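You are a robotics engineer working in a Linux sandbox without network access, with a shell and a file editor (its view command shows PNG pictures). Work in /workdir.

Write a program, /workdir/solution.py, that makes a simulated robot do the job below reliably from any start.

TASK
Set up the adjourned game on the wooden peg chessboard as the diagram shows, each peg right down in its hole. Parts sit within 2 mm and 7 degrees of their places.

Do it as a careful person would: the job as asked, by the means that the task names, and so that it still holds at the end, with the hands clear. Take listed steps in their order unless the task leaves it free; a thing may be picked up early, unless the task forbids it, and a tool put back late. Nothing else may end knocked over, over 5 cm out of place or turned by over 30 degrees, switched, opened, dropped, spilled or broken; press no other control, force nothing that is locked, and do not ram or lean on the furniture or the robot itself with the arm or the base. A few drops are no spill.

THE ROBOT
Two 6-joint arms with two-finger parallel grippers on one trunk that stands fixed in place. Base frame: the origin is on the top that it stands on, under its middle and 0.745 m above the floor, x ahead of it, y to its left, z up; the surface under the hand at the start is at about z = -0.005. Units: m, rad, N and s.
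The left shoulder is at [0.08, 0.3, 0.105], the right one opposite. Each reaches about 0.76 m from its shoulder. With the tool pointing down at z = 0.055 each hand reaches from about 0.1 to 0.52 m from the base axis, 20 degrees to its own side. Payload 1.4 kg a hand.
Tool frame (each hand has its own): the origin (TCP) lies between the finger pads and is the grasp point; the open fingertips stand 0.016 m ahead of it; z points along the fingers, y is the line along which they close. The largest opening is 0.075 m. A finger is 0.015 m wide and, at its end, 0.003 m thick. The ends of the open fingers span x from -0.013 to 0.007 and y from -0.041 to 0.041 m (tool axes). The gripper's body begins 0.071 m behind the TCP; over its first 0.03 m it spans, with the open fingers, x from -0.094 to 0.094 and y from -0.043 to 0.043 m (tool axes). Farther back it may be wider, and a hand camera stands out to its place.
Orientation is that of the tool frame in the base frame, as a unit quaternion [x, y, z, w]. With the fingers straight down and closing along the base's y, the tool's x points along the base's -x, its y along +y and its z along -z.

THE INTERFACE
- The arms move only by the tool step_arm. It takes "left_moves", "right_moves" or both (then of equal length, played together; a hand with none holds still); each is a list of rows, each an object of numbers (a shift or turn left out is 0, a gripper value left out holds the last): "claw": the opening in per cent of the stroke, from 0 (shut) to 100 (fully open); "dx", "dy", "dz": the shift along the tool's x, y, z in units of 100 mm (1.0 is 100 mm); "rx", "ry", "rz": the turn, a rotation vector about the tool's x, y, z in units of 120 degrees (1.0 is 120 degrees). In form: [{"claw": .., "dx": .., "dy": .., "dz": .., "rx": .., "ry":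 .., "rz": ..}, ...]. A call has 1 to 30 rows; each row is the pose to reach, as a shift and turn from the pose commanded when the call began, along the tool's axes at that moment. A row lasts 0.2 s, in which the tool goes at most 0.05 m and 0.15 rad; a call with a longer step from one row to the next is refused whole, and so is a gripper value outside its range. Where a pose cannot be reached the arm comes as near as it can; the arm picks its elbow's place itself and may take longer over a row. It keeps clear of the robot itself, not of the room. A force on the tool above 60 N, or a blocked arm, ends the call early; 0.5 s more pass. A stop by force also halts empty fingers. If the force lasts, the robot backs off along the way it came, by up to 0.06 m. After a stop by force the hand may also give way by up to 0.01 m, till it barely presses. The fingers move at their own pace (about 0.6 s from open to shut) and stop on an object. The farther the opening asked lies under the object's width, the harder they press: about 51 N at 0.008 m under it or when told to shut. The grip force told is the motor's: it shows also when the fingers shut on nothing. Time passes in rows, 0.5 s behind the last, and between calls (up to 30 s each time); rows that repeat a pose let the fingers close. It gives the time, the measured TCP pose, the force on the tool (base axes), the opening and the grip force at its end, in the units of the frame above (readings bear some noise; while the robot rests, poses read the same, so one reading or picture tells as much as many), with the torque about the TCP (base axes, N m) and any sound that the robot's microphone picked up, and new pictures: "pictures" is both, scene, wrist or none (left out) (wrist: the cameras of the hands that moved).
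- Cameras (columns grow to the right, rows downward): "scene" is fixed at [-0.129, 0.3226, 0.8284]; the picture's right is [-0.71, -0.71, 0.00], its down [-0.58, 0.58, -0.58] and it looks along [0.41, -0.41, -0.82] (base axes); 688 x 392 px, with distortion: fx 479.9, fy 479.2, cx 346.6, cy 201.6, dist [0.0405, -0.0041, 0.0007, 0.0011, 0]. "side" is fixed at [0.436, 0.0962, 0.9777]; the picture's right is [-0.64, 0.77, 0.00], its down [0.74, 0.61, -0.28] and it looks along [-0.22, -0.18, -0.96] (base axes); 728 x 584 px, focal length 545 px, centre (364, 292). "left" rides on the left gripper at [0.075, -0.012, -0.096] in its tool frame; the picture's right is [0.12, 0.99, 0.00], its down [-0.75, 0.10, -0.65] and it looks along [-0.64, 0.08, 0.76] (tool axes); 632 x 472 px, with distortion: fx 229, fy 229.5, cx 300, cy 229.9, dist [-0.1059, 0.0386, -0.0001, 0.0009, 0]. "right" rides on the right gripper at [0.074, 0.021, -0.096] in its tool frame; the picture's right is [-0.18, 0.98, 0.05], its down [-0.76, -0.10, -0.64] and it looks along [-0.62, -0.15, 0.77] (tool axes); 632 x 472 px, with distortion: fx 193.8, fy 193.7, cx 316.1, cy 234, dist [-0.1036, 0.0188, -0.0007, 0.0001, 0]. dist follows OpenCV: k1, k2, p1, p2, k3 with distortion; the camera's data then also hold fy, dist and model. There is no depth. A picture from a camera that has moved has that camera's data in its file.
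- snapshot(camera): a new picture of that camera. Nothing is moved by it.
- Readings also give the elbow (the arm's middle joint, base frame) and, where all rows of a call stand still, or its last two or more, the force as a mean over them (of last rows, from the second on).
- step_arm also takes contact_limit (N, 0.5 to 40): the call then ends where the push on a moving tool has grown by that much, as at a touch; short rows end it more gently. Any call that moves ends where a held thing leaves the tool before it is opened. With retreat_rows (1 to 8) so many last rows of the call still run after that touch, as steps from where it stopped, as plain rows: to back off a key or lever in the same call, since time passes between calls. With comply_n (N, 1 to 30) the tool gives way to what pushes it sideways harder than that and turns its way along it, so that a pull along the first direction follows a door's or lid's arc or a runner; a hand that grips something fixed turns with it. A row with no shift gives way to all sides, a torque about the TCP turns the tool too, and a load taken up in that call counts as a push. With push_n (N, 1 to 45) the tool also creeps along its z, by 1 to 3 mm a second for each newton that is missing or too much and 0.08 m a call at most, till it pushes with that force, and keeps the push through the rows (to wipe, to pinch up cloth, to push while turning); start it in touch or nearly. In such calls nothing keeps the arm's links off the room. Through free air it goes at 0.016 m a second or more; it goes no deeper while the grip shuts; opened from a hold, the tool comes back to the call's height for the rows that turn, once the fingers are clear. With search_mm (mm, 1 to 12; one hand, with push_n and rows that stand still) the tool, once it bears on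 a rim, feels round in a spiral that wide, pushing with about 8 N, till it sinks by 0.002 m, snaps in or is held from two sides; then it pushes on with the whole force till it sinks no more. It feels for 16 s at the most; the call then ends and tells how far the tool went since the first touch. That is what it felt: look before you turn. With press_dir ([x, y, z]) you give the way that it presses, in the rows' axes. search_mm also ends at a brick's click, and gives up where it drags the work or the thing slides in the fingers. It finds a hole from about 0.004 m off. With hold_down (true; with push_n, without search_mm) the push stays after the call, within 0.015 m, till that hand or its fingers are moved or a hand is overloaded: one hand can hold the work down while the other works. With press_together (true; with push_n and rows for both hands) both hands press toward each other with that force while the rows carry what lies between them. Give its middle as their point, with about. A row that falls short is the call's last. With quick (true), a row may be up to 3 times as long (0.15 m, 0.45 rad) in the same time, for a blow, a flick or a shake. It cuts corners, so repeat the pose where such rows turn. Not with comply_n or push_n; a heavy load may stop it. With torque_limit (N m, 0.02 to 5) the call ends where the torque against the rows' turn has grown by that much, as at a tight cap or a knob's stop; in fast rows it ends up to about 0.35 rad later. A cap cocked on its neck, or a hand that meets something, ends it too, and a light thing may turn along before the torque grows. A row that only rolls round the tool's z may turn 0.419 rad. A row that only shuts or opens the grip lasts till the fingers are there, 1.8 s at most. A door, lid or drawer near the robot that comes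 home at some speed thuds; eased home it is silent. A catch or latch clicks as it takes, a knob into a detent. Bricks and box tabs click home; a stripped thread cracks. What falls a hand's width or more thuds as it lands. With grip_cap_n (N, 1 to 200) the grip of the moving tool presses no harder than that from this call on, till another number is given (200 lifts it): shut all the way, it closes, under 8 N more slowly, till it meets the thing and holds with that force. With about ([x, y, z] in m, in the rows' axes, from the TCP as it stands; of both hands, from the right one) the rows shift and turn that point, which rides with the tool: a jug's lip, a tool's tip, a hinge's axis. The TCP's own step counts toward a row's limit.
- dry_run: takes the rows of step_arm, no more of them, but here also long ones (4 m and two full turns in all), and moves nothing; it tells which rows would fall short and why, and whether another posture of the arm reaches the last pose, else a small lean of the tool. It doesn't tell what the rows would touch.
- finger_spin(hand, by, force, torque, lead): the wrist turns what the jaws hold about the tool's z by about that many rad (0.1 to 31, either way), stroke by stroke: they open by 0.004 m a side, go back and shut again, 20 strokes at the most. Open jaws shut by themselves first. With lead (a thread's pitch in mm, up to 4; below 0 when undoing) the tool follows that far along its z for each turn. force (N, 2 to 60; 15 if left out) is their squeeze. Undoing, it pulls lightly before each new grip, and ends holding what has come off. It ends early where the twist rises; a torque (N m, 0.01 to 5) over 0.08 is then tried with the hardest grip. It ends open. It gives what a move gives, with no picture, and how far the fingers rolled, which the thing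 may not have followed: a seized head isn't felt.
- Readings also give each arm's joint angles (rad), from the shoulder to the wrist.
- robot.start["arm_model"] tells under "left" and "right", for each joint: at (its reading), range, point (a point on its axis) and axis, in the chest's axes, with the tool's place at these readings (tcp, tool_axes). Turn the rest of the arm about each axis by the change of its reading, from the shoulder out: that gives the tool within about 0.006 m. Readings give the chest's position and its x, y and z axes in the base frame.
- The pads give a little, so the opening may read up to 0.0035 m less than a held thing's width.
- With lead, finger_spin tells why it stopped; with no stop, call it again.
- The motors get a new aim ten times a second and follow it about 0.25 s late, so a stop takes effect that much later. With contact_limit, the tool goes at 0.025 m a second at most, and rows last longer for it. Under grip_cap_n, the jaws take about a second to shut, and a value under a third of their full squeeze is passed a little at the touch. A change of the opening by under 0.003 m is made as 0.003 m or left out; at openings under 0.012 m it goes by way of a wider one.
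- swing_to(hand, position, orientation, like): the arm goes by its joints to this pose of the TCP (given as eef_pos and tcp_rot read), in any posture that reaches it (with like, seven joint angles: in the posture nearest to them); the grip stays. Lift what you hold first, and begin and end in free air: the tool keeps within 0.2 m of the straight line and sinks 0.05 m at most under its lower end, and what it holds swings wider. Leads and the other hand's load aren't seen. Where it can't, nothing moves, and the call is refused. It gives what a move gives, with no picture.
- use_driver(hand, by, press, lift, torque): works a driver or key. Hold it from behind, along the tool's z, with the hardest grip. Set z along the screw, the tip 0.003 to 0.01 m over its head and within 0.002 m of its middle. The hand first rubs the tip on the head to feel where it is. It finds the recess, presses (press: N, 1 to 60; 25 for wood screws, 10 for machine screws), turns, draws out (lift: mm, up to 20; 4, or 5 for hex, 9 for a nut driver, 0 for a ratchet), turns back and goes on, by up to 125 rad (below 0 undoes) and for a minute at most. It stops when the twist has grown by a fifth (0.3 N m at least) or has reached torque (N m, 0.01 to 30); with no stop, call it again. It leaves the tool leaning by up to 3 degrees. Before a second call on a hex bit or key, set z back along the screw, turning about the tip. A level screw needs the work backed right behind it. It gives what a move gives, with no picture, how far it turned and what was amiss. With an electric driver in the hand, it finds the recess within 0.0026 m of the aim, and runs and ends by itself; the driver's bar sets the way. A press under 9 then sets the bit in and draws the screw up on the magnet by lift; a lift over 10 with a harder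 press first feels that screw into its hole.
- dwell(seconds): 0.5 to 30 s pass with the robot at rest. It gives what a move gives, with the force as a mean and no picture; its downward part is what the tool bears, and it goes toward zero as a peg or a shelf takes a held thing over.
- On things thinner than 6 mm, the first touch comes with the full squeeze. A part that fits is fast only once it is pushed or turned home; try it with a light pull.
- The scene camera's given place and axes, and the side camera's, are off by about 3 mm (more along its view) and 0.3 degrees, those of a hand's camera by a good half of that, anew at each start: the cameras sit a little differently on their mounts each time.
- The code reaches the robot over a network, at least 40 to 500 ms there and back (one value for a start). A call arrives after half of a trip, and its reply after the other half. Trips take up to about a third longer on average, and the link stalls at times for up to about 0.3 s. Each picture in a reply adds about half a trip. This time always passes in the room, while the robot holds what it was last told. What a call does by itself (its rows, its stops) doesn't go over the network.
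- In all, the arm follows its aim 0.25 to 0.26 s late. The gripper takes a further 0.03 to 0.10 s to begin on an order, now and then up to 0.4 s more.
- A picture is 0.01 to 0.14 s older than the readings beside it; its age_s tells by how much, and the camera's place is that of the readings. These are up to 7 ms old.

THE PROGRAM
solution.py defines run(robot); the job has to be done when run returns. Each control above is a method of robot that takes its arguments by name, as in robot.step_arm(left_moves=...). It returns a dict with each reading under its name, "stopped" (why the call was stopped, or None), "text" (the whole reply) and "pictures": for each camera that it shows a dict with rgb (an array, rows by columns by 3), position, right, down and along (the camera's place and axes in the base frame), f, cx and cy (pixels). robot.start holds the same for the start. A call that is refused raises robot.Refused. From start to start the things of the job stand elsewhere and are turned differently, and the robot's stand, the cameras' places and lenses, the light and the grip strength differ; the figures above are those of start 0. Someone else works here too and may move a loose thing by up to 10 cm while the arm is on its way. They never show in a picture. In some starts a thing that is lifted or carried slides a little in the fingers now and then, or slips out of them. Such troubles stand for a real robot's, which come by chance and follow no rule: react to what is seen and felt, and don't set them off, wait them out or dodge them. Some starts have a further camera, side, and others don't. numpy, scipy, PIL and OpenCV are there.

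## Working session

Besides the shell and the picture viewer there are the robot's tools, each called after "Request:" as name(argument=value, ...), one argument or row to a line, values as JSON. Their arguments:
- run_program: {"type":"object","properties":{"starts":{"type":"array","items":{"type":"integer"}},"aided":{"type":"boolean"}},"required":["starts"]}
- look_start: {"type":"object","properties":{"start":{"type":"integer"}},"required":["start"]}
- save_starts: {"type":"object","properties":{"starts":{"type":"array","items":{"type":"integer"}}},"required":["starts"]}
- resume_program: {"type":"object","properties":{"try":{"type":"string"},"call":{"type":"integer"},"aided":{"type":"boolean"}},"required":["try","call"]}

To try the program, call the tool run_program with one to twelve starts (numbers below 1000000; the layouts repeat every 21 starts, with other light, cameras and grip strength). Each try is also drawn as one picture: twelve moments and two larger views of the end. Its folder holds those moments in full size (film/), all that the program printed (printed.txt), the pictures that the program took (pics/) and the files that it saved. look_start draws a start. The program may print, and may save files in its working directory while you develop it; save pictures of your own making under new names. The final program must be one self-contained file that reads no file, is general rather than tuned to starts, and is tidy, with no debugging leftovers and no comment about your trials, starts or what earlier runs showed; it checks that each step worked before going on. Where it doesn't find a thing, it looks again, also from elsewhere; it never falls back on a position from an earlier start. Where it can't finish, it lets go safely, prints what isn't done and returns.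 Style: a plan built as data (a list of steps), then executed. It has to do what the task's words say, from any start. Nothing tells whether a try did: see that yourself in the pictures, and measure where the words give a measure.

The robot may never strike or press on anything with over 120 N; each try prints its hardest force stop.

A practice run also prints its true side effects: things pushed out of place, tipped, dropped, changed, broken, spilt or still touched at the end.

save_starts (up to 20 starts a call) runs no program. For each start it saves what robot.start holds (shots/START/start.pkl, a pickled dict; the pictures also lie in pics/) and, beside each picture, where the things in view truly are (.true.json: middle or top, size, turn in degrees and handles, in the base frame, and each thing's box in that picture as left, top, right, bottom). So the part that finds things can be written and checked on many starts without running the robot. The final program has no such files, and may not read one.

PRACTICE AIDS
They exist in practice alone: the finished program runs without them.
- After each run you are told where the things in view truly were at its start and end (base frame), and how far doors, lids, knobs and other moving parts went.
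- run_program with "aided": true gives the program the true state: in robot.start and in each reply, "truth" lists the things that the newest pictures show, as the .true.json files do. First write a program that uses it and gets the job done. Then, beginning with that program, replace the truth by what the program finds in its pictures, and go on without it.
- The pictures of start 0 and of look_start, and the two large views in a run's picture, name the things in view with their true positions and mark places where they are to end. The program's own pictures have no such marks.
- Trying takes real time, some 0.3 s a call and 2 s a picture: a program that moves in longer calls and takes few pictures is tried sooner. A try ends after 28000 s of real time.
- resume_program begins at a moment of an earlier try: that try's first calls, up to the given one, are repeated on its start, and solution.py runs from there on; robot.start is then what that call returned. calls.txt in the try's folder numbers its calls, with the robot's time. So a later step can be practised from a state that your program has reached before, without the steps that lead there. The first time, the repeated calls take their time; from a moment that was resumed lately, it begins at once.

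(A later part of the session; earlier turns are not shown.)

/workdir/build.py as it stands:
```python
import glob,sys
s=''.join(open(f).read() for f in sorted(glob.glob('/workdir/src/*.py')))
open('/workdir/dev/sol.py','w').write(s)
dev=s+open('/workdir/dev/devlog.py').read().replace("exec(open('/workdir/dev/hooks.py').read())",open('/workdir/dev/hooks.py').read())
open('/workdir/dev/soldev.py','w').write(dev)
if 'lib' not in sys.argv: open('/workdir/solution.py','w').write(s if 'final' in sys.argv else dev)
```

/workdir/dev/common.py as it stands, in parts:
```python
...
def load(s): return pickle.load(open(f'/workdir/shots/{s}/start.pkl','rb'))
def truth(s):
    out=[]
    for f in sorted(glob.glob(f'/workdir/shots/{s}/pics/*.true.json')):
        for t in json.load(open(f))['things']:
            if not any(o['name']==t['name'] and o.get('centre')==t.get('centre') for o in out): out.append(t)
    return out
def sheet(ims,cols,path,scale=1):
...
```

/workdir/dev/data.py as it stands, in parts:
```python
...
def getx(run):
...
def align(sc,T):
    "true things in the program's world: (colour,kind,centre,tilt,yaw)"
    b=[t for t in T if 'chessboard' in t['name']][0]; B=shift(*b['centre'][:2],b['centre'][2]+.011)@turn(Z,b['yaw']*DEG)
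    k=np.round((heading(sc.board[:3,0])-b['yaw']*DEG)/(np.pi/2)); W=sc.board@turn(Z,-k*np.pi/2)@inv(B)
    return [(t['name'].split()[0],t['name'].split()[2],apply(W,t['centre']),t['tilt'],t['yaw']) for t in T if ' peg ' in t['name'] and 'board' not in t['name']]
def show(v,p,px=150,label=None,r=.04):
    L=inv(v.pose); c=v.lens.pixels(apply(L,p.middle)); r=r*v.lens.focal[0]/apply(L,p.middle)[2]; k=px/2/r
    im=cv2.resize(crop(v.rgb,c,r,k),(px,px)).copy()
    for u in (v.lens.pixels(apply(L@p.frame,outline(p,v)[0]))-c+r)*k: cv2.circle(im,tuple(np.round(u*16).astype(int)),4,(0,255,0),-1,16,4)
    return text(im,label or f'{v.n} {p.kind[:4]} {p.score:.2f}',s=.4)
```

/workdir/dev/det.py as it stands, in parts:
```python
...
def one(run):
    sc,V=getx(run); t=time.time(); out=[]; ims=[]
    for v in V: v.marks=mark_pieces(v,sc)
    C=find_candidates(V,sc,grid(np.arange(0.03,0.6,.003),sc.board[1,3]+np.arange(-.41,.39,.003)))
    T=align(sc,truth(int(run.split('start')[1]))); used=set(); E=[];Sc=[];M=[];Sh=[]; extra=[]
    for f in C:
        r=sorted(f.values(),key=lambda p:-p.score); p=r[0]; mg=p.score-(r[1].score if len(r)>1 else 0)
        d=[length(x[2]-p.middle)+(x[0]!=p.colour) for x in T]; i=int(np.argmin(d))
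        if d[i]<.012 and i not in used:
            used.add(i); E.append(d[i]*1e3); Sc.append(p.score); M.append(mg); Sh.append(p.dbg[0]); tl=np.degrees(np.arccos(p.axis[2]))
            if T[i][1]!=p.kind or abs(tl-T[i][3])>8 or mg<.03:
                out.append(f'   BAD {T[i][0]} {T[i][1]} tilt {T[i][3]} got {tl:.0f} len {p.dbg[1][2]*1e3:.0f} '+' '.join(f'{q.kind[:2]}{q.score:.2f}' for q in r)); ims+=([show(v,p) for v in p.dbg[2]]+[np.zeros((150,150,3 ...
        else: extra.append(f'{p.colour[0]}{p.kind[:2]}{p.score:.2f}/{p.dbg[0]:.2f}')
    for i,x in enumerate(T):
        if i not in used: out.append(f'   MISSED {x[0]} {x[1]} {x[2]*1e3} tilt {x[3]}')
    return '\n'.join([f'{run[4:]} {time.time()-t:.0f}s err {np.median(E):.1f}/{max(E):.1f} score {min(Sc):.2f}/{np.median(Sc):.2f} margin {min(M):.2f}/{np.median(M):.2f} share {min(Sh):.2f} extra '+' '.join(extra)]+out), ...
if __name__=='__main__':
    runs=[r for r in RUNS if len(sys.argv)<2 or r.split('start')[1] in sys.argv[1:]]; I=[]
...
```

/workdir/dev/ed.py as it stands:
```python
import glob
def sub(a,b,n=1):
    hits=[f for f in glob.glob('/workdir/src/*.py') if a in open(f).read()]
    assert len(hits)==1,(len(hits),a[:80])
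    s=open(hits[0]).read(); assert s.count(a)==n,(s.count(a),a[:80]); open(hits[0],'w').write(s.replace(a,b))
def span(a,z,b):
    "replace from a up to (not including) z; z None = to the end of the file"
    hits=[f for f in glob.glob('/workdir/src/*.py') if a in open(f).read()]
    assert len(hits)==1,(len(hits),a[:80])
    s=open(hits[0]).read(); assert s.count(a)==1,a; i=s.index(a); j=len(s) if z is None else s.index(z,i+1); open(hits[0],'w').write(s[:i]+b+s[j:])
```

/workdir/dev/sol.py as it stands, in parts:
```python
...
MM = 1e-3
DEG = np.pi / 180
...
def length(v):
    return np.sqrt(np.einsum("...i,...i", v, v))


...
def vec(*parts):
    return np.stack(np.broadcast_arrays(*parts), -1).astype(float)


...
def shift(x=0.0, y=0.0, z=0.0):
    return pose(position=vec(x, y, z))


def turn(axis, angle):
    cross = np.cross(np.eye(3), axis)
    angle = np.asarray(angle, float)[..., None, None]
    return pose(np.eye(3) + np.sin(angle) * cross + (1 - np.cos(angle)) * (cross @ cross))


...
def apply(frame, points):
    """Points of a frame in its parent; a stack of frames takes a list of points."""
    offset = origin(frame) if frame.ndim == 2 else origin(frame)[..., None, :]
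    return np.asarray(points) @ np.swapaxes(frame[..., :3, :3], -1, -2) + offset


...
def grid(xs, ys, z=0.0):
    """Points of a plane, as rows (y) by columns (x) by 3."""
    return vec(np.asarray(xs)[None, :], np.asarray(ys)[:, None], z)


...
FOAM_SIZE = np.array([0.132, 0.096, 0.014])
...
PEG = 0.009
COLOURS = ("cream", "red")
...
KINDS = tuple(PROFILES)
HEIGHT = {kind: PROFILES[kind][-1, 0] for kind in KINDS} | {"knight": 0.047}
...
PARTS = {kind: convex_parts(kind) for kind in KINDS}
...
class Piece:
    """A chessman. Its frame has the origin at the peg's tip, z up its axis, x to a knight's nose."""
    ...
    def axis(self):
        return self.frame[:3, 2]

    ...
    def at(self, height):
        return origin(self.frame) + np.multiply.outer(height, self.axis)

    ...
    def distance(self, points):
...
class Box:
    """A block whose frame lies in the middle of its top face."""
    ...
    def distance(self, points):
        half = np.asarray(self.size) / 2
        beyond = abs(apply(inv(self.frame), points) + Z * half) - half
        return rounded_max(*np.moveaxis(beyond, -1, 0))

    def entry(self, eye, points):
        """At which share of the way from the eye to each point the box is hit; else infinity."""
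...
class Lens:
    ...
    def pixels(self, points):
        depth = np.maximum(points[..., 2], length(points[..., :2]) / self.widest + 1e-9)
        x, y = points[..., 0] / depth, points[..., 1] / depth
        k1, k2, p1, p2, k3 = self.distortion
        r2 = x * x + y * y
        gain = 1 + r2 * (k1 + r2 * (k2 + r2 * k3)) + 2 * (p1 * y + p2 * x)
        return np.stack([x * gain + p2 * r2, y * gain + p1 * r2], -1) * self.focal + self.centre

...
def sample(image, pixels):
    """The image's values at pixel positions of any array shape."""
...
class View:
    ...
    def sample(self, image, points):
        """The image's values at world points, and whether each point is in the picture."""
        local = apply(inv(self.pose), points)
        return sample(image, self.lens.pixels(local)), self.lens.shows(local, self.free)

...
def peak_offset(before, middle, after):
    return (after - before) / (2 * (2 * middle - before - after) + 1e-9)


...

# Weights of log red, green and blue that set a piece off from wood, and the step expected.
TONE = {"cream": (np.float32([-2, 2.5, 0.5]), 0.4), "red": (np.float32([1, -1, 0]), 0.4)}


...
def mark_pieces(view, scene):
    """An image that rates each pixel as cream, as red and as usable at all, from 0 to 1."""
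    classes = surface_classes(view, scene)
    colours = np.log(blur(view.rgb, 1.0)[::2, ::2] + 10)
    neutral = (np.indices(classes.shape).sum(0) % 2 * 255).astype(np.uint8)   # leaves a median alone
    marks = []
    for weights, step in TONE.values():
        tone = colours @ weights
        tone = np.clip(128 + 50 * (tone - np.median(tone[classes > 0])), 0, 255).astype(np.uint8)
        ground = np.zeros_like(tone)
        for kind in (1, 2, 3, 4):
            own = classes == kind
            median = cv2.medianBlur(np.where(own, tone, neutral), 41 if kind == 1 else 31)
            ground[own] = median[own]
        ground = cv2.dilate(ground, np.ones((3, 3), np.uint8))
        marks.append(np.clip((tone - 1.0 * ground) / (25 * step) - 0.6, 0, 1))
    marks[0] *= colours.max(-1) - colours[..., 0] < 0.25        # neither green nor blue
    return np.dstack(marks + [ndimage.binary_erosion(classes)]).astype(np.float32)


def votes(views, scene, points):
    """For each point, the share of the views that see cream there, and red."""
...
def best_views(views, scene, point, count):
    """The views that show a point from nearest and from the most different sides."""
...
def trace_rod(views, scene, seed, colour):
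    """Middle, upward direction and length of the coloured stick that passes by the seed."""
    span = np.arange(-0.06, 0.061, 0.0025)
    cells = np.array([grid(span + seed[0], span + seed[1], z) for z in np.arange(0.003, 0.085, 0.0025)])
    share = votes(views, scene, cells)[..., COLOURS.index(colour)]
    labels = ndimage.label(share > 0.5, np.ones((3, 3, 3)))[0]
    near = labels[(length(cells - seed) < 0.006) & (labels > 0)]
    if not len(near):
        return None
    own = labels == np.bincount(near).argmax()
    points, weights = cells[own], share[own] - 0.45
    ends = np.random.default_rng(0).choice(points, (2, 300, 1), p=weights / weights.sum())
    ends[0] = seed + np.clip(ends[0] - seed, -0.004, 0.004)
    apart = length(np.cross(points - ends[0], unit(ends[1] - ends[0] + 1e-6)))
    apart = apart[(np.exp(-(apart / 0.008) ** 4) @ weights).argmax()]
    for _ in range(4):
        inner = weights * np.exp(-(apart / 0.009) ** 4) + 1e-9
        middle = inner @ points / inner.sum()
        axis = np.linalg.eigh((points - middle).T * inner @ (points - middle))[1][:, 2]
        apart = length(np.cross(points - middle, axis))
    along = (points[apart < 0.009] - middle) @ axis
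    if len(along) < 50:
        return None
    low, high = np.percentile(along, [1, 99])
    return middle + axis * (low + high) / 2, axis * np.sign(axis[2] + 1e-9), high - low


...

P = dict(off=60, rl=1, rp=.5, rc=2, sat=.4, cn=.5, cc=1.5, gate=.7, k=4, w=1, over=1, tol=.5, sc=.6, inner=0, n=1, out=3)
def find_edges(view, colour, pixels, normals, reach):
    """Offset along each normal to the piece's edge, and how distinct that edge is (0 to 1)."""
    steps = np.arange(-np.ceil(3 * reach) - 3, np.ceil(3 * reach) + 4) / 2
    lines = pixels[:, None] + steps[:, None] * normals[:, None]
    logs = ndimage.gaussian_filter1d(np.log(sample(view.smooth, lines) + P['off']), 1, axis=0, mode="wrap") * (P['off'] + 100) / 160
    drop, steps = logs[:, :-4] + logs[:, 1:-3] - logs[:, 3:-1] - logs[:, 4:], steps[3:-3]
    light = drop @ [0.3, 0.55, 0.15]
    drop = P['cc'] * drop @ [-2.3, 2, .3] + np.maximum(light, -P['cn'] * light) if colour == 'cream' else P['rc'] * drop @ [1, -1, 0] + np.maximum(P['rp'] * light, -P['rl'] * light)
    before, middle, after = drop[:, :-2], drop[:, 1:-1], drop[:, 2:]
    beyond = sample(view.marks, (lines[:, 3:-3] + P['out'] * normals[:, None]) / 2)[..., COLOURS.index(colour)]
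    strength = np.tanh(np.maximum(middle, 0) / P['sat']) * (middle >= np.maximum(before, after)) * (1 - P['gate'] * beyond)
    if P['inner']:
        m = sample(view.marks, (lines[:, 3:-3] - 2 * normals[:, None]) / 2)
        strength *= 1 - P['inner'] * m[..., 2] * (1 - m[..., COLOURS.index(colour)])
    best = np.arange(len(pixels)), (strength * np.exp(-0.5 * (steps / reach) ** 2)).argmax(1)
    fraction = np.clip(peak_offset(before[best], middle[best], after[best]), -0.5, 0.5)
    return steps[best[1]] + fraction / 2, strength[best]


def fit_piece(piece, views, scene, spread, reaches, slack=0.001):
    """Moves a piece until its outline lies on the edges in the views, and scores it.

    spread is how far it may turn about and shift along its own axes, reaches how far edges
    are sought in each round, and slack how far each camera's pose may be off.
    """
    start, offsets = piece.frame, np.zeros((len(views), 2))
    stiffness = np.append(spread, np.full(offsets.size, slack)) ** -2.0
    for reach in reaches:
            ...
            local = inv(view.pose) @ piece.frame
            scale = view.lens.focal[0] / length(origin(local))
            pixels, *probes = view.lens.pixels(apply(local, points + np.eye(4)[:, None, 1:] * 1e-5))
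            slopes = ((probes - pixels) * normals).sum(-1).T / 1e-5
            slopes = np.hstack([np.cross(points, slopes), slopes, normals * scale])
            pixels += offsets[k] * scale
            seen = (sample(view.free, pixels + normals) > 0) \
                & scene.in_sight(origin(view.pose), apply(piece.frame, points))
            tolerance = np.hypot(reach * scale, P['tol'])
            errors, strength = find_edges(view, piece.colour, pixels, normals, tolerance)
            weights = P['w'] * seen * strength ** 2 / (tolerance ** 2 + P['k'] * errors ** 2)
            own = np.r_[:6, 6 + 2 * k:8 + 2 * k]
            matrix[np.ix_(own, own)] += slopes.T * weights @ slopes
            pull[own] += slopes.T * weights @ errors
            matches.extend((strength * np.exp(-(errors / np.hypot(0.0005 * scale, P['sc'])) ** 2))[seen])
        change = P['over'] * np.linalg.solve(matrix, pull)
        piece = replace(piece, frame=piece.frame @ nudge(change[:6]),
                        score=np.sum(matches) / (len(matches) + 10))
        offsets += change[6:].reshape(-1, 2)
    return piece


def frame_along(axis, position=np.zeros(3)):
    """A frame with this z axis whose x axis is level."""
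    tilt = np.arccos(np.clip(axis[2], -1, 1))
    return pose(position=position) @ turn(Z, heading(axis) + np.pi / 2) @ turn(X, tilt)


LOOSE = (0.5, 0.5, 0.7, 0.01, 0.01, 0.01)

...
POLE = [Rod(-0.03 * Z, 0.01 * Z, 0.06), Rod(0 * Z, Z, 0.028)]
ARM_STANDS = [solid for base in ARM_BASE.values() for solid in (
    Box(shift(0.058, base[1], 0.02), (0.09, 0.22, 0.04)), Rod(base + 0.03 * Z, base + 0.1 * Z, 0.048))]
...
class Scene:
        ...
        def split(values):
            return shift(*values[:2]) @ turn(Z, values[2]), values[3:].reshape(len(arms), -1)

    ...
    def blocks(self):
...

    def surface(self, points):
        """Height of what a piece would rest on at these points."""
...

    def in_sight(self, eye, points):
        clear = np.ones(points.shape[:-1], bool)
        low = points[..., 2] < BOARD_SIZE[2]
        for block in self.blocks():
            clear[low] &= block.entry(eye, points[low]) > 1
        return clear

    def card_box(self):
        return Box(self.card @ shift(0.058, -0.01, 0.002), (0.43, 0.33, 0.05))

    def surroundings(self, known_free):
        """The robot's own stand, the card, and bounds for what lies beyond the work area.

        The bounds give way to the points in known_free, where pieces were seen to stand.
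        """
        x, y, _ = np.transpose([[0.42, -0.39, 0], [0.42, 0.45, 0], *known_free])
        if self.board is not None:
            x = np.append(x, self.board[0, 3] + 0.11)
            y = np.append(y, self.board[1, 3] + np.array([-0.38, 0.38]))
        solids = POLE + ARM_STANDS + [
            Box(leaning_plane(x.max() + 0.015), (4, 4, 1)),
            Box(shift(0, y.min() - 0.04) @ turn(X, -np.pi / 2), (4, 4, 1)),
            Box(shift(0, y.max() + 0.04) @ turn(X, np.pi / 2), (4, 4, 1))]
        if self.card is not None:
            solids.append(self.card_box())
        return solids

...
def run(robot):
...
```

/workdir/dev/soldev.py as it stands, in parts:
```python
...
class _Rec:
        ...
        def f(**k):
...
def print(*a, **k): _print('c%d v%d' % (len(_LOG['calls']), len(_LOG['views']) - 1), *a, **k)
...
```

```bash
cd /workdir/dev && python - <<'E'
from ed import *
span("P = dict(off=60","def fit_piece(",'''def find_edges(view, colour, pixels, normals, reach):
    """Offset along each normal to the piece's edge, and how distinct that edge is (0 to 1)."""
    steps = np.arange(-np.ceil(3 * reach) - 7, np.ceil(3 * reach) + 8) / 2
    lines = pixels[:, None] + steps[:, None] * normals[:, None]
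    levels = ndimage.gaussian_filter1d(np.log(sample(view.smooth, lines) + 200), 1, 0, mode="wrap")
    drop = ndimage.correlate1d(levels, [1, 1, 0, -1, -1], 1)
    hue, lighter, darker = EDGE_WEIGHTS[colour]
    light = drop @ [0.3, 0.55, 0.15]
    drop = drop @ hue + np.maximum(lighter * light, -darker * light)
    before, middle, after, steps = drop[:, 4:-6], drop[:, 5:-5], drop[:, 6:-4], steps[5:-5]
    marks = sample(view.marks, lines / 2)
    own, usable = marks[..., COLOURS.index(colour)], marks[..., 2]
    strength = np.tanh(np.maximum(middle, 0)) * (middle >= np.maximum(before, after)) \\
        * (1 - 0.6 * (usable * (1 - own))[:, 1:-9]) * (1 - 0.7 * (usable * own)[:, 10:])
    best = np.arange(len(pixels)), (strength * np.exp(-0.5 * (steps / reach) ** 2)).argmax(1)
    fraction = np.clip(peak_offset(before[best], middle[best], after[best]), -0.5, 0.5)
    return steps[best[1]] + fraction / 2, strength[best]


''')
sub("weights = P['w'] * seen * strength ** 2 / (tolerance ** 2 + P['k'] * errors ** 2)","weights = seen * strength ** 2 / (2 * tolerance ** 2 + 1.5 * errors ** 2)")
sub("change = P['over'] * np","change = 1.3 * np")
sub("P['tol']","0.8"); sub("P['sc']","0.6")
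sub('''# Weights of log red, green and blue that set a piece off from wood, and the step expected.
TONE = {"cream": (np.float32([-2, 2.5, 0.5]), 0.4), "red": (np.float32([1, -1, 0]), 0.4)}
''','''# Weights of log red, green and blue that set a piece off from wood.
TONE = {"cream": (-2, 2.5, 0.5), "red": (1, -1, 0)}
# What a step in hue, to lighter and to darker counts toward a piece's edge.
EDGE_WEIGHTS = {"cream": ((-16, 14, 2), 4.7, 2.3), "red": ((9.4, -9.4, 0), 2.3, 3.3)}
# How far a fit may turn a piece about, and shift it along, its own axes.
LOOSE = (0.5, 0.5, 2, 0.01, 0.01, 0.01)
STANDING = (0.01, 0.01, 2, 0.01, 0.01, 0.001)
''')
sub('''    for weights, step in TONE.values():
        tone = colours @ weights
''','''    for weights in TONE.values():
        tone = colours @ weights
''')
sub("/ (25 * step) - 0.6","/ 10 - 0.5")
span("LOOSE = (0.5, 0.5, 0.7",None,'''def first_guesses(scene, kind, seed, middle, axis, extent):
    """Frames in which a piece may make up this stick, each with the freedom its fit is to have."""
    if axis[2] > 0.6 or extent < 0.03:
        foot = middle + axis * (seed[2] - middle[2]) / axis[2] if axis[2] > 0.9 else seed
        ground = scene.surface(foot)
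        yield from ((shift(*foot[:2], z), STANDING) for z in {ground, max(ground - PEG, 0)})
    if 0.25 < axis[2] < 0.97:
        low = min(extent / 2 + 0.004, (middle[2] - 0.002) / axis[2])
        yield frame_along(axis, middle - axis * low), LOOSE
    if axis[2] < 0.8 and abs(HEIGHT[kind] - 0.008 - extent) < 0.02:
        for way in (axis, -axis):
            yield frame_along(way, middle - way * (HEIGHT[kind] / 2 + 0.001)), LOOSE


def identify(views, scene, colour, kinds, seed):
    """The best fit of each kind of piece to what shows at the seed."""
    rod, fits = trace_rod(views, scene, seed, colour), {}
    for kind in kinds if rod else ():
        rolls = np.arange(0, 360, 45 if kind == "knight" else 360) * DEG
        tries = [(fit_piece(Piece(colour, kind, frame @ turn(Z, roll)), views[:5], scene, spread,
                            vec(3, 2.5, 2, 1) * MM), spread)
                 for frame, spread in first_guesses(scene, kind, seed, *rod) for roll in rolls]
        if tries:
            piece, spread = max(tries, key=lambda entry: entry[0].score)
            fits[kind] = fit_piece(piece, views, scene, spread, vec(3, 2.5, 2, 1.5, 1, 0.8, 0.5) * MM)
    return fits


def find_candidates(views, scene, points, sought):
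    """Whatever looks like one of the sought pieces over these points, each as its fits by kind."""
    ground = points + Z * scene.surface(points)[..., None]
    cells = ground + np.array([0.008, 0.014, 0.02])[:, None, None, None] * Z
    shares = ndimage.gaussian_filter(votes(views, scene, cells), (0.6, 1, 1, 0))
    shares[..., [not any(colour == own for own, _ in sought) for colour in COLOURS]] = 0
    for solid in [*scene.pieces, *POLE, *ARM_STANDS, scene.card_box(), *scene.connectors()]:
        shares[solid.distance(cells) < 0.004] = 0
    candidates, found = [], list(scene.pieces)
    while shares.max() > (0.55 if len(candidates) >= len(sought) else 0.3):
        *cell, shade = np.unravel_index(shares.argmax(), shares.shape)
        seed, colour = cells[tuple(cell)], COLOURS[shade]
        share = shares.max()
        shares[length(cells - seed) < 0.014, shade] = 0
        near = best_views(views, scene, seed, 8)
        fits = identify(near, scene, colour, {kind for own, kind in sought if own == colour}, seed)
        best = max(fits.values(), key=lambda piece: piece.score, default=None)
        DBG.append((share, best and best.score))
        if best and best.score > 0.17 and all(piece.distance(best.middle) > 0.002 for piece in found):
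            shares[best.distance(cells) < 0.009, shade] = 0
            for p in fits.values(): p.dbg = share, near
            candidates.append(fits)
            found.append(best)
    return candidates
DBG = []


def assign(candidates, sought):
    """The pieces that best account for the candidates, each with its lead over another reading."""
    table = np.array([[fits[kind].score if kind in fits and fits[kind].colour == colour else 0
                       for fits in candidates] + [0] * len(sought) for colour, kind in sought])

    def total(scores):
        return scores[linear_sum_assignment(-scores)].sum()

    chosen = []
    for row, column in zip(*linear_sum_assignment(-table)):
        if table[row, column] > 0:
            without = table.copy()
            without[[entry == sought[row] for entry in sought], column] = -1
            lead = (total(table) - total(without)) / table[row, column]
            chosen.append((candidates[column][sought[row][1]], lead))
    return chosen
''')
sub("labels = ndimage.label(share > 0.5, np.ones((3, 3, 3)))[0]","share /= np.clip(share[length(cells - seed) < 0.006].mean() + 0.1, 0.5, 1)\n    labels = ndimage.label(share > 0.55, np.ones((3, 3, 3)))[0]")
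sub('''    def card_box(self):''','''    def connectors(self):
        """The parts that stand in the foam tray."""
        return [Box(tray.frame @ shift(z=0.02), tray.size + (-0.02, -0.024, 0.02))
                for tray in self.trays if tray.size is FOAM_SIZE]

    def card_box(self):''')
sub("solids = POLE + ARM_STANDS + [\n","solids = POLE + ARM_STANDS + self.connectors() + [\n")
s=open('det.py').read()
i=s.index("    C=find_c"); j=s.index("if __name__")
s=s[:i]+'''    DBG.clear(); C=find_candidates(V,sc,grid(np.arange(0.03,0.6,.003),sc.board[1,3]+np.arange(-.41,.39,.003)),SOUGHT); A=assign(C,SOUGHT)
    pickle.dump([(p.colour,p.kind,p.frame,p.score) for p,_ in A],open(f'/workdir/runs/{run}/pieces.pkl','wb'))
    T=align(sc,truth(int(run.split('start')[1]))); E=[]
    for x in T:
        p,lead=min(A,key=lambda a:length(a[0].middle-x[2])); d=length(p.middle-x[2]); E.append(d*1e3); tl=np.degrees(np.arccos(p.axis[2]))
        if d>.01 or (p.colour,p.kind)!=x[:2] or abs(tl-x[3])>6 or lead<.1:
            out.append(f'   BAD {x[0]} {x[1]} {x[2]*1e3} tilt {x[3]} got {p} {tl:.0f} d {d*1e3:.0f} lead {lead:.2f}'); ims+=([show(v,p) for v in p.dbg[1]]+[np.zeros((150,150,3),'u1')]*6)[:6]
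    extra=['%.2f'%max(p.score for p in f.values()) for f in C if not any(p is q for p in f.values() for q,_ in A)]
    return '\\n'.join([f'{run[4:]} {time.time()-t:.0f}s n {len(A)}/{len(DBG)} err {np.median(E):.1f}/{max(E):.1f} score {min(p.score for p,_ in A):.2f} lead {min(l for _,l in A):.2f} share {min(p.dbg[0] for p,_ in A):.2f} extra '+' '.join(extra)]+out),ims
'''+s[j:]
open('det.py','w').write(s)
open('data.py','a').write("SOUGHT=[(c,k) for c in COLOURS for k in ('pawn','pawn')+KINDS]\n")
E
cd .. && python build.py lib && cd dev && python det.py
```

```text
start0 27s n 16/30 err 2.9/3.8 score 0.38 lead 0.30 share 0.66 extra 
start2 31s n 16/35 err 1.6/2.7 score 0.38 lead 0.30 share 0.64 extra 0.21 0.25
start3 37s n 16/48 err 1.8/3.0 score 0.37 lead 0.23 share 0.67 extra 0.20 0.28
start7 28s n 16/27 err 1.9/66.8 score 0.18 lead 0.24 share 0.42 extra 
   BAD cream rook [181.3 231.7  23. ] tilt 0 got cream bishop 0 d 67 lead 0.39
start9 26s n 16/29 err 1.9/4.2 score 0.37 lead 0.27 share 0.73 extra 
start10 25s n 16/29 err 2.3/35.3 score 0.17 lead 0.32 share 0.65 extra 0.17
   BAD cream knight [148.6  43.1  24. ] tilt 0 got cream bishop 0 d 35 lead 0.37
start13 28s n 16/27 err 1.4/2.0 score 0.33 lead 0.16 share 0.62 extra 0.18 0.17
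start14 25s n 16/37 err 1.1/2.2 score 0.37 lead 0.21 share 0.69 extra 0.19
start17 28s n 16/31 err 1.7/3.8 score 0.42 lead 0.21 share 0.74 extra 0.18
start18 20s n 16/18 err 1.5/2.0 score 0.33 lead 0.21 share 0.72 extra 0.17
start1 25s n 16/23 err 1.8/4.6 score 0.38 lead 0.21 share 0.73 extra 0.18
start5 29s n 16/30 err 2.6/4.1 score 0.29 lead 0.28 share 0.61 extra 0.24 0.22
start6 23s n 16/21 err 2.0/84.6 score 0.17 lead 0.17 share 0.72 extra 
   BAD cream rook [ 173.9 -207.9   23. ] tilt 0 got cream pawn 0 d 85 lead 0.41
start8 25s n 16/24 err 0.9/1.6 score 0.34 lead 0.21 share 0.70 extra 0.19
```

```bash
cd /workdir/dev && cat > a.py <<'E'
from data import *
ims=[]
for run,kind in(('015_start7','rook'),('015_start10','knight'),('014_start6','rook')):
    sc,V=getx(run)
    for v in V: v.marks=mark_pieces(v,sc)
    for c,k,F,s,tilt,yaw,ns in pickle.load(open(f'/workdir/runs/{run}/tfit.pkl','rb')):
        if (c,k)!=('cream',kind): continue
        near=[V[n] for n in ns]; p=fit_piece(Piece(c,k,F),near,sc,LOOSE,vec(2,1,1,.5)*MM); seed=p.at(.014)
        print(run,p.score,votes(V,sc,p.at(np.arange(.008,.04,.006)))[:,0]*100,trace_rod(near,sc,seed,c),{k:round(f.score,2) for k,f in identify(near,sc,c,KINDS,seed).items()})
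        ims+=[show(v,p,170) for v in near]
        for v in near: v.rgb=(cv2.resize(v.marks,None,fx=2,fy=2)*[255,255,100]).astype('u1')
        ims+=[show(v,p,170) for v in near]
sheet(ims,8,'../v/a.png')
E
python a.py
```

```text
015_start7 0.2727391359631422 [30.7 19.  17.7 18.3 31.3 54.6] (array([0.2, 0.2, 0. ]), array([ 0.2, -0.1,  1. ]), np.float64(0.05308192971766718)) {'pawn': np.float64(0.18), 'rook': np.float64(0.28), 'knight': np.float64(0.2), 'bishop': np.float64(0.16), 'queen': np.float64(0.17), 'king': np.float64(0.16)}
015_start10 0.2684132213582749 [32.4 24.5 36.7 36.9 42.9 58.6] (array([0.1, 0. , 0. ]), array([ 0. , -0.1,  1. ]), np.float64(0.048316328650801765)) {'pawn': np.float64(0.22), 'rook': np.float64(0.16), 'knight': np.float64(0.26), 'bishop': np.float64(0.21), 'queen': np.float64(0.18), 'king': np.float64(0.15)}
014_start6 0.2626234486294237 [21.9 16.4 23.  38.1 44.7 50. ] (array([ 0.2, -0.2,  0. ]), array([0.2, 0. , 1. ]), np.float64(0.055400223190978065)) {'pawn': np.float64(0.2), 'rook': np.float64(0.27), 'knight': np.float64(0.2), 'bishop': np.float64(0.17), 'queen': np.float64(0.16), 'king': np.float64(0.16)}
```

View /workdir/v/a.png

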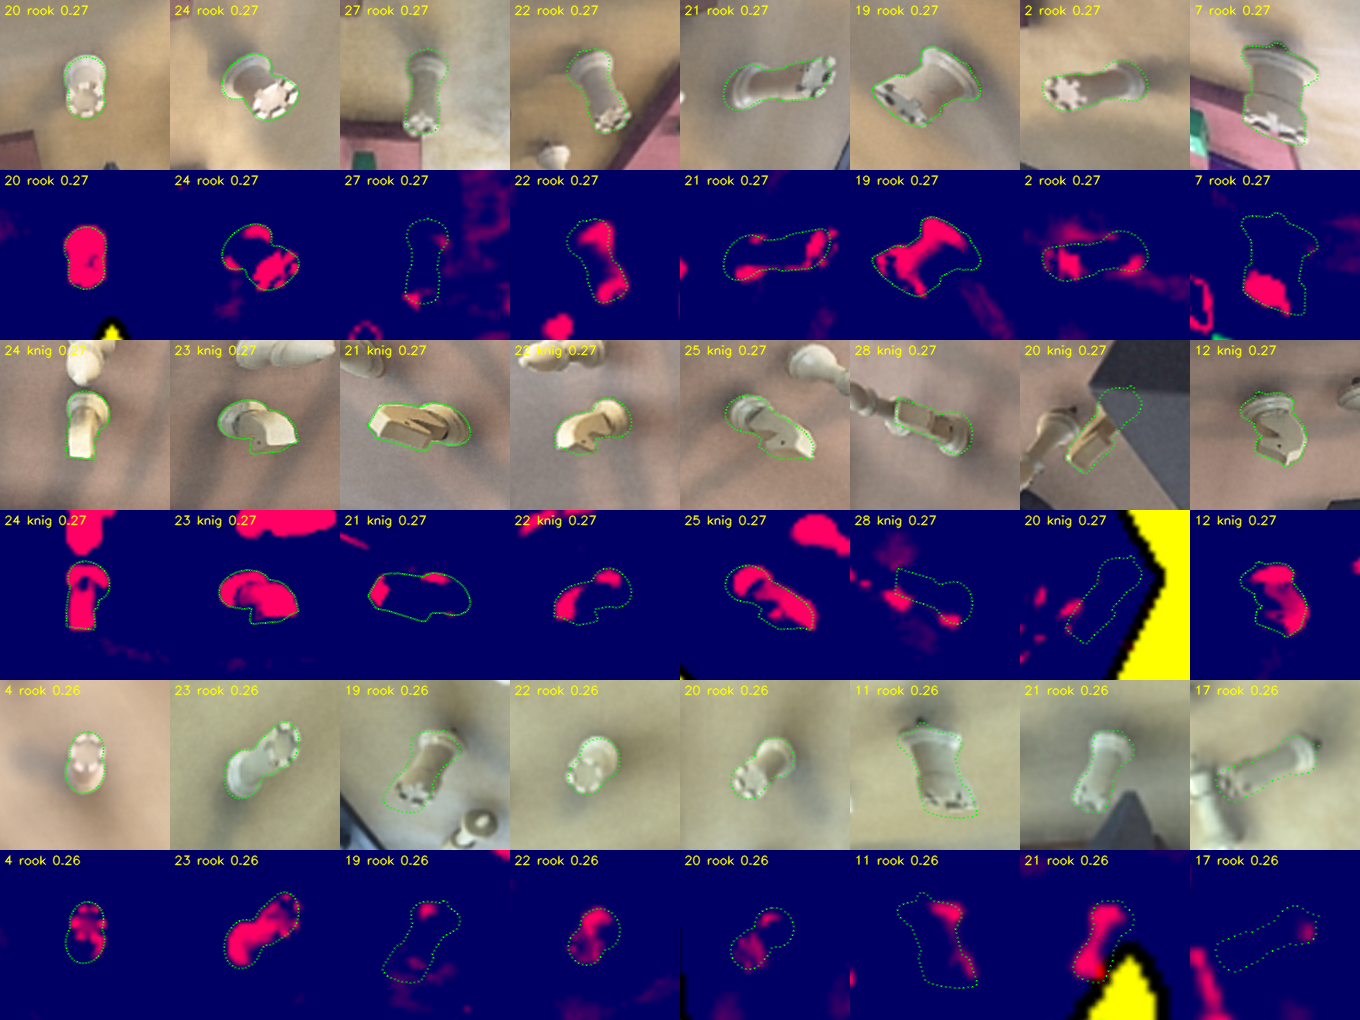

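```bash
cd /workdir/dev && python - <<'E'
from ed import *
sub('''    cells = ground + np.array([0.008, 0.014, 0.02])[:, None, None, None] * Z
    shares = ndimage.gaussian_filter(votes(views, scene, cells), (0.6, 1, 1, 0))
''','''    cells = ground + np.arange(0.008, 0.045, 0.007)[:, None, None, None] * Z
    shares = ndimage.gaussian_filter(votes(views, scene, cells), (0.5, 1, 1, 0))
    shares[1] = np.maximum(shares[1], 1.3 * shares.mean(0))      # a column: a piece that stands
    cells, shares = cells[:3], shares[:3]
''')
sub("(0.55 if len(candidates) >= len(sought) else 0.3):","(0.55 if sure >= len(sought) else 0.2):")
sub("    candidates, found = [], list(scene.pieces)\n","    candidates, found, sure = [], list(scene.pieces), 0\n")
sub("            found.append(best)\n","            found.append(best)\n            sure += best.score > 0.25\n")
sub('''        if tries:
            piece, spread = max(tries, key=lambda entry: entry[0].score)
            fits[kind] = fit_piece(piece, views, scene, spread, vec(3, 2.5, 2, 1.5, 1, 0.8, 0.5) * MM)
''','''        if tries:
            piece, spread = max(tries, key=lambda entry: entry[0].score * scene.footing(entry[0]))
            fits[kind] = fit_piece(piece, views, scene, spread, vec(3, 2.5, 2, 1.5, 1, 0.8, 0.5) * MM)
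            fits[kind].score *= scene.footing(fits[kind])
''')
sub('''    def in_sight(self''','''    def footing(self, piece):
        """1 for a piece that rests on something, less the more it floats or is sunk in."""
        corners = apply(piece.frame, np.vstack(PARTS[piece.kind]))
        gap = min(corners[:, 2].min(), *(block.distance(corners).min() for block in self.blocks()))
        return 1 / np.hypot(1, (gap / 0.006) ** 2)

    def in_sight(self''')
sub('EDGE_WEIGHTS = {"cream": ((-16, 14, 2), 4.7, 2.3)','EDGE_WEIGHTS = {"cream": ((-20, 17, 3), 7, 4.5)')
sub("(1 - 0.6 * (usable","(1 - 0.4 * (usable")
E
cd .. && python build.py lib && cd dev && python det.py
```

```text
start0 31s n 16/34 err 2.9/3.8 score 0.43 lead 0.31 share 0.67 extra 
start2 32s n 16/34 err 1.7/2.7 score 0.40 lead 0.29 share 0.79 extra 0.18 0.21
start3 40s n 16/44 err 1.8/3.1 score 0.44 lead 0.22 share 0.74 extra 0.22 0.20 0.25
start7 22s n 16/20 err 2.0/3.8 score 0.26 lead 0.23 share 0.52 extra 
start9 33s n 16/33 err 2.0/4.0 score 0.41 lead 0.26 share 0.75 extra 
start10 33s n 16/35 err 2.2/3.0 score 0.31 lead 0.32 share 0.60 extra 0.18 0.17
start13 38s n 16/33 err 1.3/1.9 score 0.41 lead 0.19 share 0.77 extra 0.20
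start14 26s n 16/37 err 1.1/2.2 score 0.41 lead 0.20 share 0.83 extra 0.19
start17 31s n 16/33 err 1.7/3.8 score 0.45 lead 0.21 share 0.84 extra 
start18 26s n 16/21 err 1.5/2.0 score 0.35 lead 0.23 share 0.84 extra 0.20
start1 34s n 16/30 err 1.6/4.6 score 0.45 lead 0.20 share 0.79 extra 0.19
start5 30s n 16/32 err 2.6/4.2 score 0.37 lead 0.28 share 0.72 extra 0.21
start6 31s n 16/28 err 2.0/3.1 score 0.37 lead 0.15 share 0.51 extra 0.19 0.18 0.17
start8 28s n 16/29 err 0.9/1.7 score 0.40 lead 0.21 share 0.85 extra 
```

```bash
cd /workdir
ls runs/013_* runs/011_start32; f=$(ls runs/013_*/solution.py runs/013_*/*.py 2>/dev/null | head -1); echo $f; [ -n "$f" ] && cat $f; ls *.py exp* 2>/dev/null
```

```text
runs/011_start32:
calls.txt
film
film.png
log.pkl
pics
printed.txt
solution.py

runs/013_start32:
calls.txt
film
film.png
pics
printed.txt
solution.py
runs/013_start32/solution.py
exec(open('/workdir/src/10_geometry.py').read())
import pickle
np.set_printoptions(precision=1,suppress=True,linewidth=200)
def run(robot):
    h='left'; B=pose(position=ARM_BASE[h]); S={}; log=[]
    def read(r): return inverse(inv(B)@pose(Rotation.from_quat(r[h+'_tcp_rot']).as_matrix(),r[h+'_eef_pos']))
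    def swing(q):
        T=B@forward(q)[0]; robot.swing_to(hand=h,position=origin(T).tolist(),orientation=Rotation.from_matrix(T[:3,:3]).as_quat().tolist()); S['aim']=q
    def play(qs):
        D=inv(forward(S['aim'])[0])@forward(np.array(qs))[0]; v=np.c_[origin(D)*10,rotation_vector(D)/(120*DEG)]
        r=robot.step_arm(left_moves=[dict(zip(('dx','dy','dz','rx','ry','rz'),x)) for x in v.tolist()]); S['aim']=qs[-1]
        if r['stopped']: print(r['stopped'])
        log.append((qs,read(r))); return read(r)
    T=inv(B)@shift(.38,-.03,.11)@turn(Z,-50*DEG)@DOWN@turn(Y,-20*DEG); g=inverse(T); swing(g)
    err=lambda q:origin(forward(q)[0]-T)*1000
    up=inverse(shift(z=.015)@T)-g; sg=np.where(abs(up)>.002,np.sign(up),1)
    for k in range(16):
        c=inverse(shift(x=max(0,k-5)*.0003,z=max(0,k-5)*.0003)@T)
        b=c+up*.6+sg*(2.2*DEAD_BAND+.004); n=5
        q=play([b,b]+[b+(c-b)*(i+1)/n for i in range(n)]); print(k,err(q)-err(c),(q-c)*1000)
    for k in range(24):
        c=inverse(shift(x=.003,z=.003-.0004*(k+1))@T); q=play([c]); print(k,err(q)-err(c),(q-c)*1000)
build.py
solution.py
```

```bash
cd /workdir && cat runs/013_start32/printed.txt | head -42; cat runs/011_start32/solution.py | tail -32
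```

```text
0 [ 0.   2.8 -6.6] [ 2.  15.  -1.2  9.4  8.2  7.8]
1 [ 1.   3.  -5.3] [ 3.1 16.7 -8.9 14.  11.  10. ]
2 [ 1.8  4.  -5.9] [ 6.9 17.2 -7.5 13.4  7.   5.1]
3 [ 2.1  4.4 -5.8] [ 6.4 16.4 -6.6 12.8 12.2  9.2]
4 [ 2.   3.2 -6.4] [ 5.7 18.1 -6.6  9.6  8.3  7.8]
5 [ 2.   4.  -7.6] [ 6.5 18.  -2.   7.9  8.9  5.1]
6 [ 1.2  2.5 -6. ] [  3.3  26.  -21.8  23.5   8.3   6.5]
7 [ 0.5  2.6 -6.5] [ 1.7 15.8 -2.6  8.6 11.5 11.4]
8 [ 1.8  3.6 -6.6] [ 6.2 18.3 -6.5 11.3  7.2  5.7]
9 [ 0.5  3.6 -7.5] [ 3.3 19.5 -5.5 14.2 10.4  8.1]
10 [ 0.1  3.7 -5.4] [ 1.7  9.7  2.8  8.2 13.8  9.1]
11 [ 2.3  2.9 -4.9] [  4.7  19.6 -15.1  15.3  11.3   8.4]
12 [ 2.1  2.3 -5.9] [  4.4  21.9 -15.   14.1   8.8   9. ]
13 [ 2.   2.1 -5.2] [  3.7  20.4 -15.1  13.8   9.8   9.6]
14 [ 2.1  3.2 -6.4] [  6.9  20.1 -10.2  12.5   5.9   9.7]
15 [ 1.3  3.1 -6.7] [ 4.5 15.9 -2.1  7.4  9.3 11.6]
0 [ 1.3  3.1 -6.6] [ 4.5 16.  -2.7  7.8  9.3 11.6]
1 [ 1.3  3.1 -6.2] [ 4.5 16.3 -4.7  9.6  9.3 11.6]
2 [ 1.8  2.6 -6. ] [  3.8  20.9 -13.   14.   11.3  11.9]
3 [ 1.8  2.6 -5.6] [  3.8  21.1 -15.   15.8  11.3  11.9]
4 [ 1.8  2.6 -5.2] [  3.8  21.4 -17.   17.5  11.3  11.9]
5 [ 1.8  2.6 -4.8] [  3.8  21.6 -19.   19.2  11.3  11.9]
6 [ 0.7  2.2 -6.3] [ 2.1 17.6 -6.4 10.1  9.8 12.1]
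7 [ 0.9  1.9 -5.9] [ 1.  18.  -8.5 10.5 12.9 14.5]
8 [ 0.9  1.9 -5.5] [  1.   18.2 -10.5  12.2  12.9  14.5]
9 [ 0.9  1.9 -5.1] [  1.   18.5 -12.4  13.9  12.9  14.5]
10 [ 1.   2.  -4.7] [  1.3  18.7 -14.4  15.7  12.8  14.2]
11 [ 1.   1.5 -4.2] [  0.8  17.5 -14.1  14.   11.1  10.5]
12 [ 1.1  1.5 -3.9] [  1.   17.9 -15.9  15.3  11.3  12. ]
13 [ 1.2  1.5 -3.8] [  1.1  18.4 -17.2  16.2  11.   10.2]
14 [ 1.2  1.5 -3.4] [  1.1  18.7 -19.1  17.9  11.   10.2]
15 [ 1.2  1.5 -3. ] [  1.4  21.1 -25.   23.2  10.2  10. ]
16 [ 1.3  1.6 -3.7] [  1.7  20.8 -21.6  20.1  10.1   9.7]
17 [ 1.3  1.6 -3.3] [  1.7  21.  -23.5  21.8  10.1   9.7]
18 [ 1.3  1.6 -2.9] [  1.7  21.2 -25.4  23.6  10.1   9.7]
19 [ 1.3  1.6 -2.5] [  1.7  21.3 -27.3  25.3  10.1   9.7]
20 [ 1.4  1.6 -3.6] [  1.9  21.1 -22.6  20.8  10.1   9.6]
21 [ 1.5  1.5 -3.6] [  1.9  21.8 -23.7  21.2  10.1   9.6]
22 [ 1.7  1.5 -3.6] [  2.2  22.5 -24.9  21.6  10.    9.3]
23 [ 1.8  1.4 -3.2] [  2.6  20.3 -22.5  18.9   8.7   9.1]
    a=np.radians(ang); X=np.array([np.sin(a),0,np.cos(a)]); Z=np.array([0,s,0.]); R=np.c_[X,np.cross(Z,X),Z]
    return pose(R,np.array([x,0,z])-X*.007)
def run(robot):
    g=Rig(robot); H=('left','right'); tz=-.006; B=pose(rot([0,0,-np.pi/2]),[.342,-.045,tz+.022])
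    M={h:inv(read_pose(robot.start,h))@View(robot.start['pictures'][h]).T for h in H}
    L,R=[Cal(g,h,B,M[h]) for h in H]
    def tag(t): g.log[-1][2]['last']['tag']=t
    def exact(A,T):
        C=T.copy()
        for i in range(2):
            A.fine(C); E=A.fk(g.q(A.h),g.qc[A.h]); C[:3,3]+=(T-E)[:3,3]*(i==0)
        return C
    try:
        for y,t,p in [(-50,-10,[.35,.04,.13]),(-100,0,[.33,.02,.09]),(0,0,[.31,-.0,.08]),(-50,-30,[.40,-.05,.12]),(-40,10,[.28,.04,.09]),(-90,0,[.40,.06,.1])]:
            L.go(pose(down(y,t),p),claw=100); L.look()
        p=np.array([.132,.125]); az=49; u=np.array([np.cos(np.radians(az)),np.sin(np.radians(az))])
        T=lambda z:pose(down(az-180),[*(p-u*.021),tz+z])
        L.go(T(.1),claw=45); L.line(T(.03)); exact(L,T(.0175)); L.look(False); tag('K at')
        print(L.claw(0,grip_cap_n=20)); L.line(T(.1)); L.look(False); tag('K up')
        P=pose(down(-17,-10,48),[.25,0,.19]); L.go(P); L.fine(P)
        W=lambda x,z:P@rel(x,z,1)
        R.go(pose(None,[0,0,.06])@g.cmd['right']@pose(rot([0,-.5,0])),claw=0)
        R.go(W(.04,-.025)@pose(None,[0,0,-.06])); 
        def both(t):
            for h in H: g.snap(h); tag(t)
        both('20N')
        print(L.claw(0,grip_cap_n=6)); both('6N')
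        R.line(W(.04,-.025))
        for a in (110,80,50,15):
            r=R.line(W(.042*np.sin(np.radians(a)),.01+.042*np.cos(np.radians(a))),.003); print(a,r['left_grip_width'],r['left_grip_force'],(inv(L.fk(g.q('left')))@R.fk(g.q('right')))[:3,3]*1000); both('a%d'%a)
        print(L.claw(0,grip_cap_n=40)); R.line(W(.04,.05)); both('end')
    finally: g.save()
```

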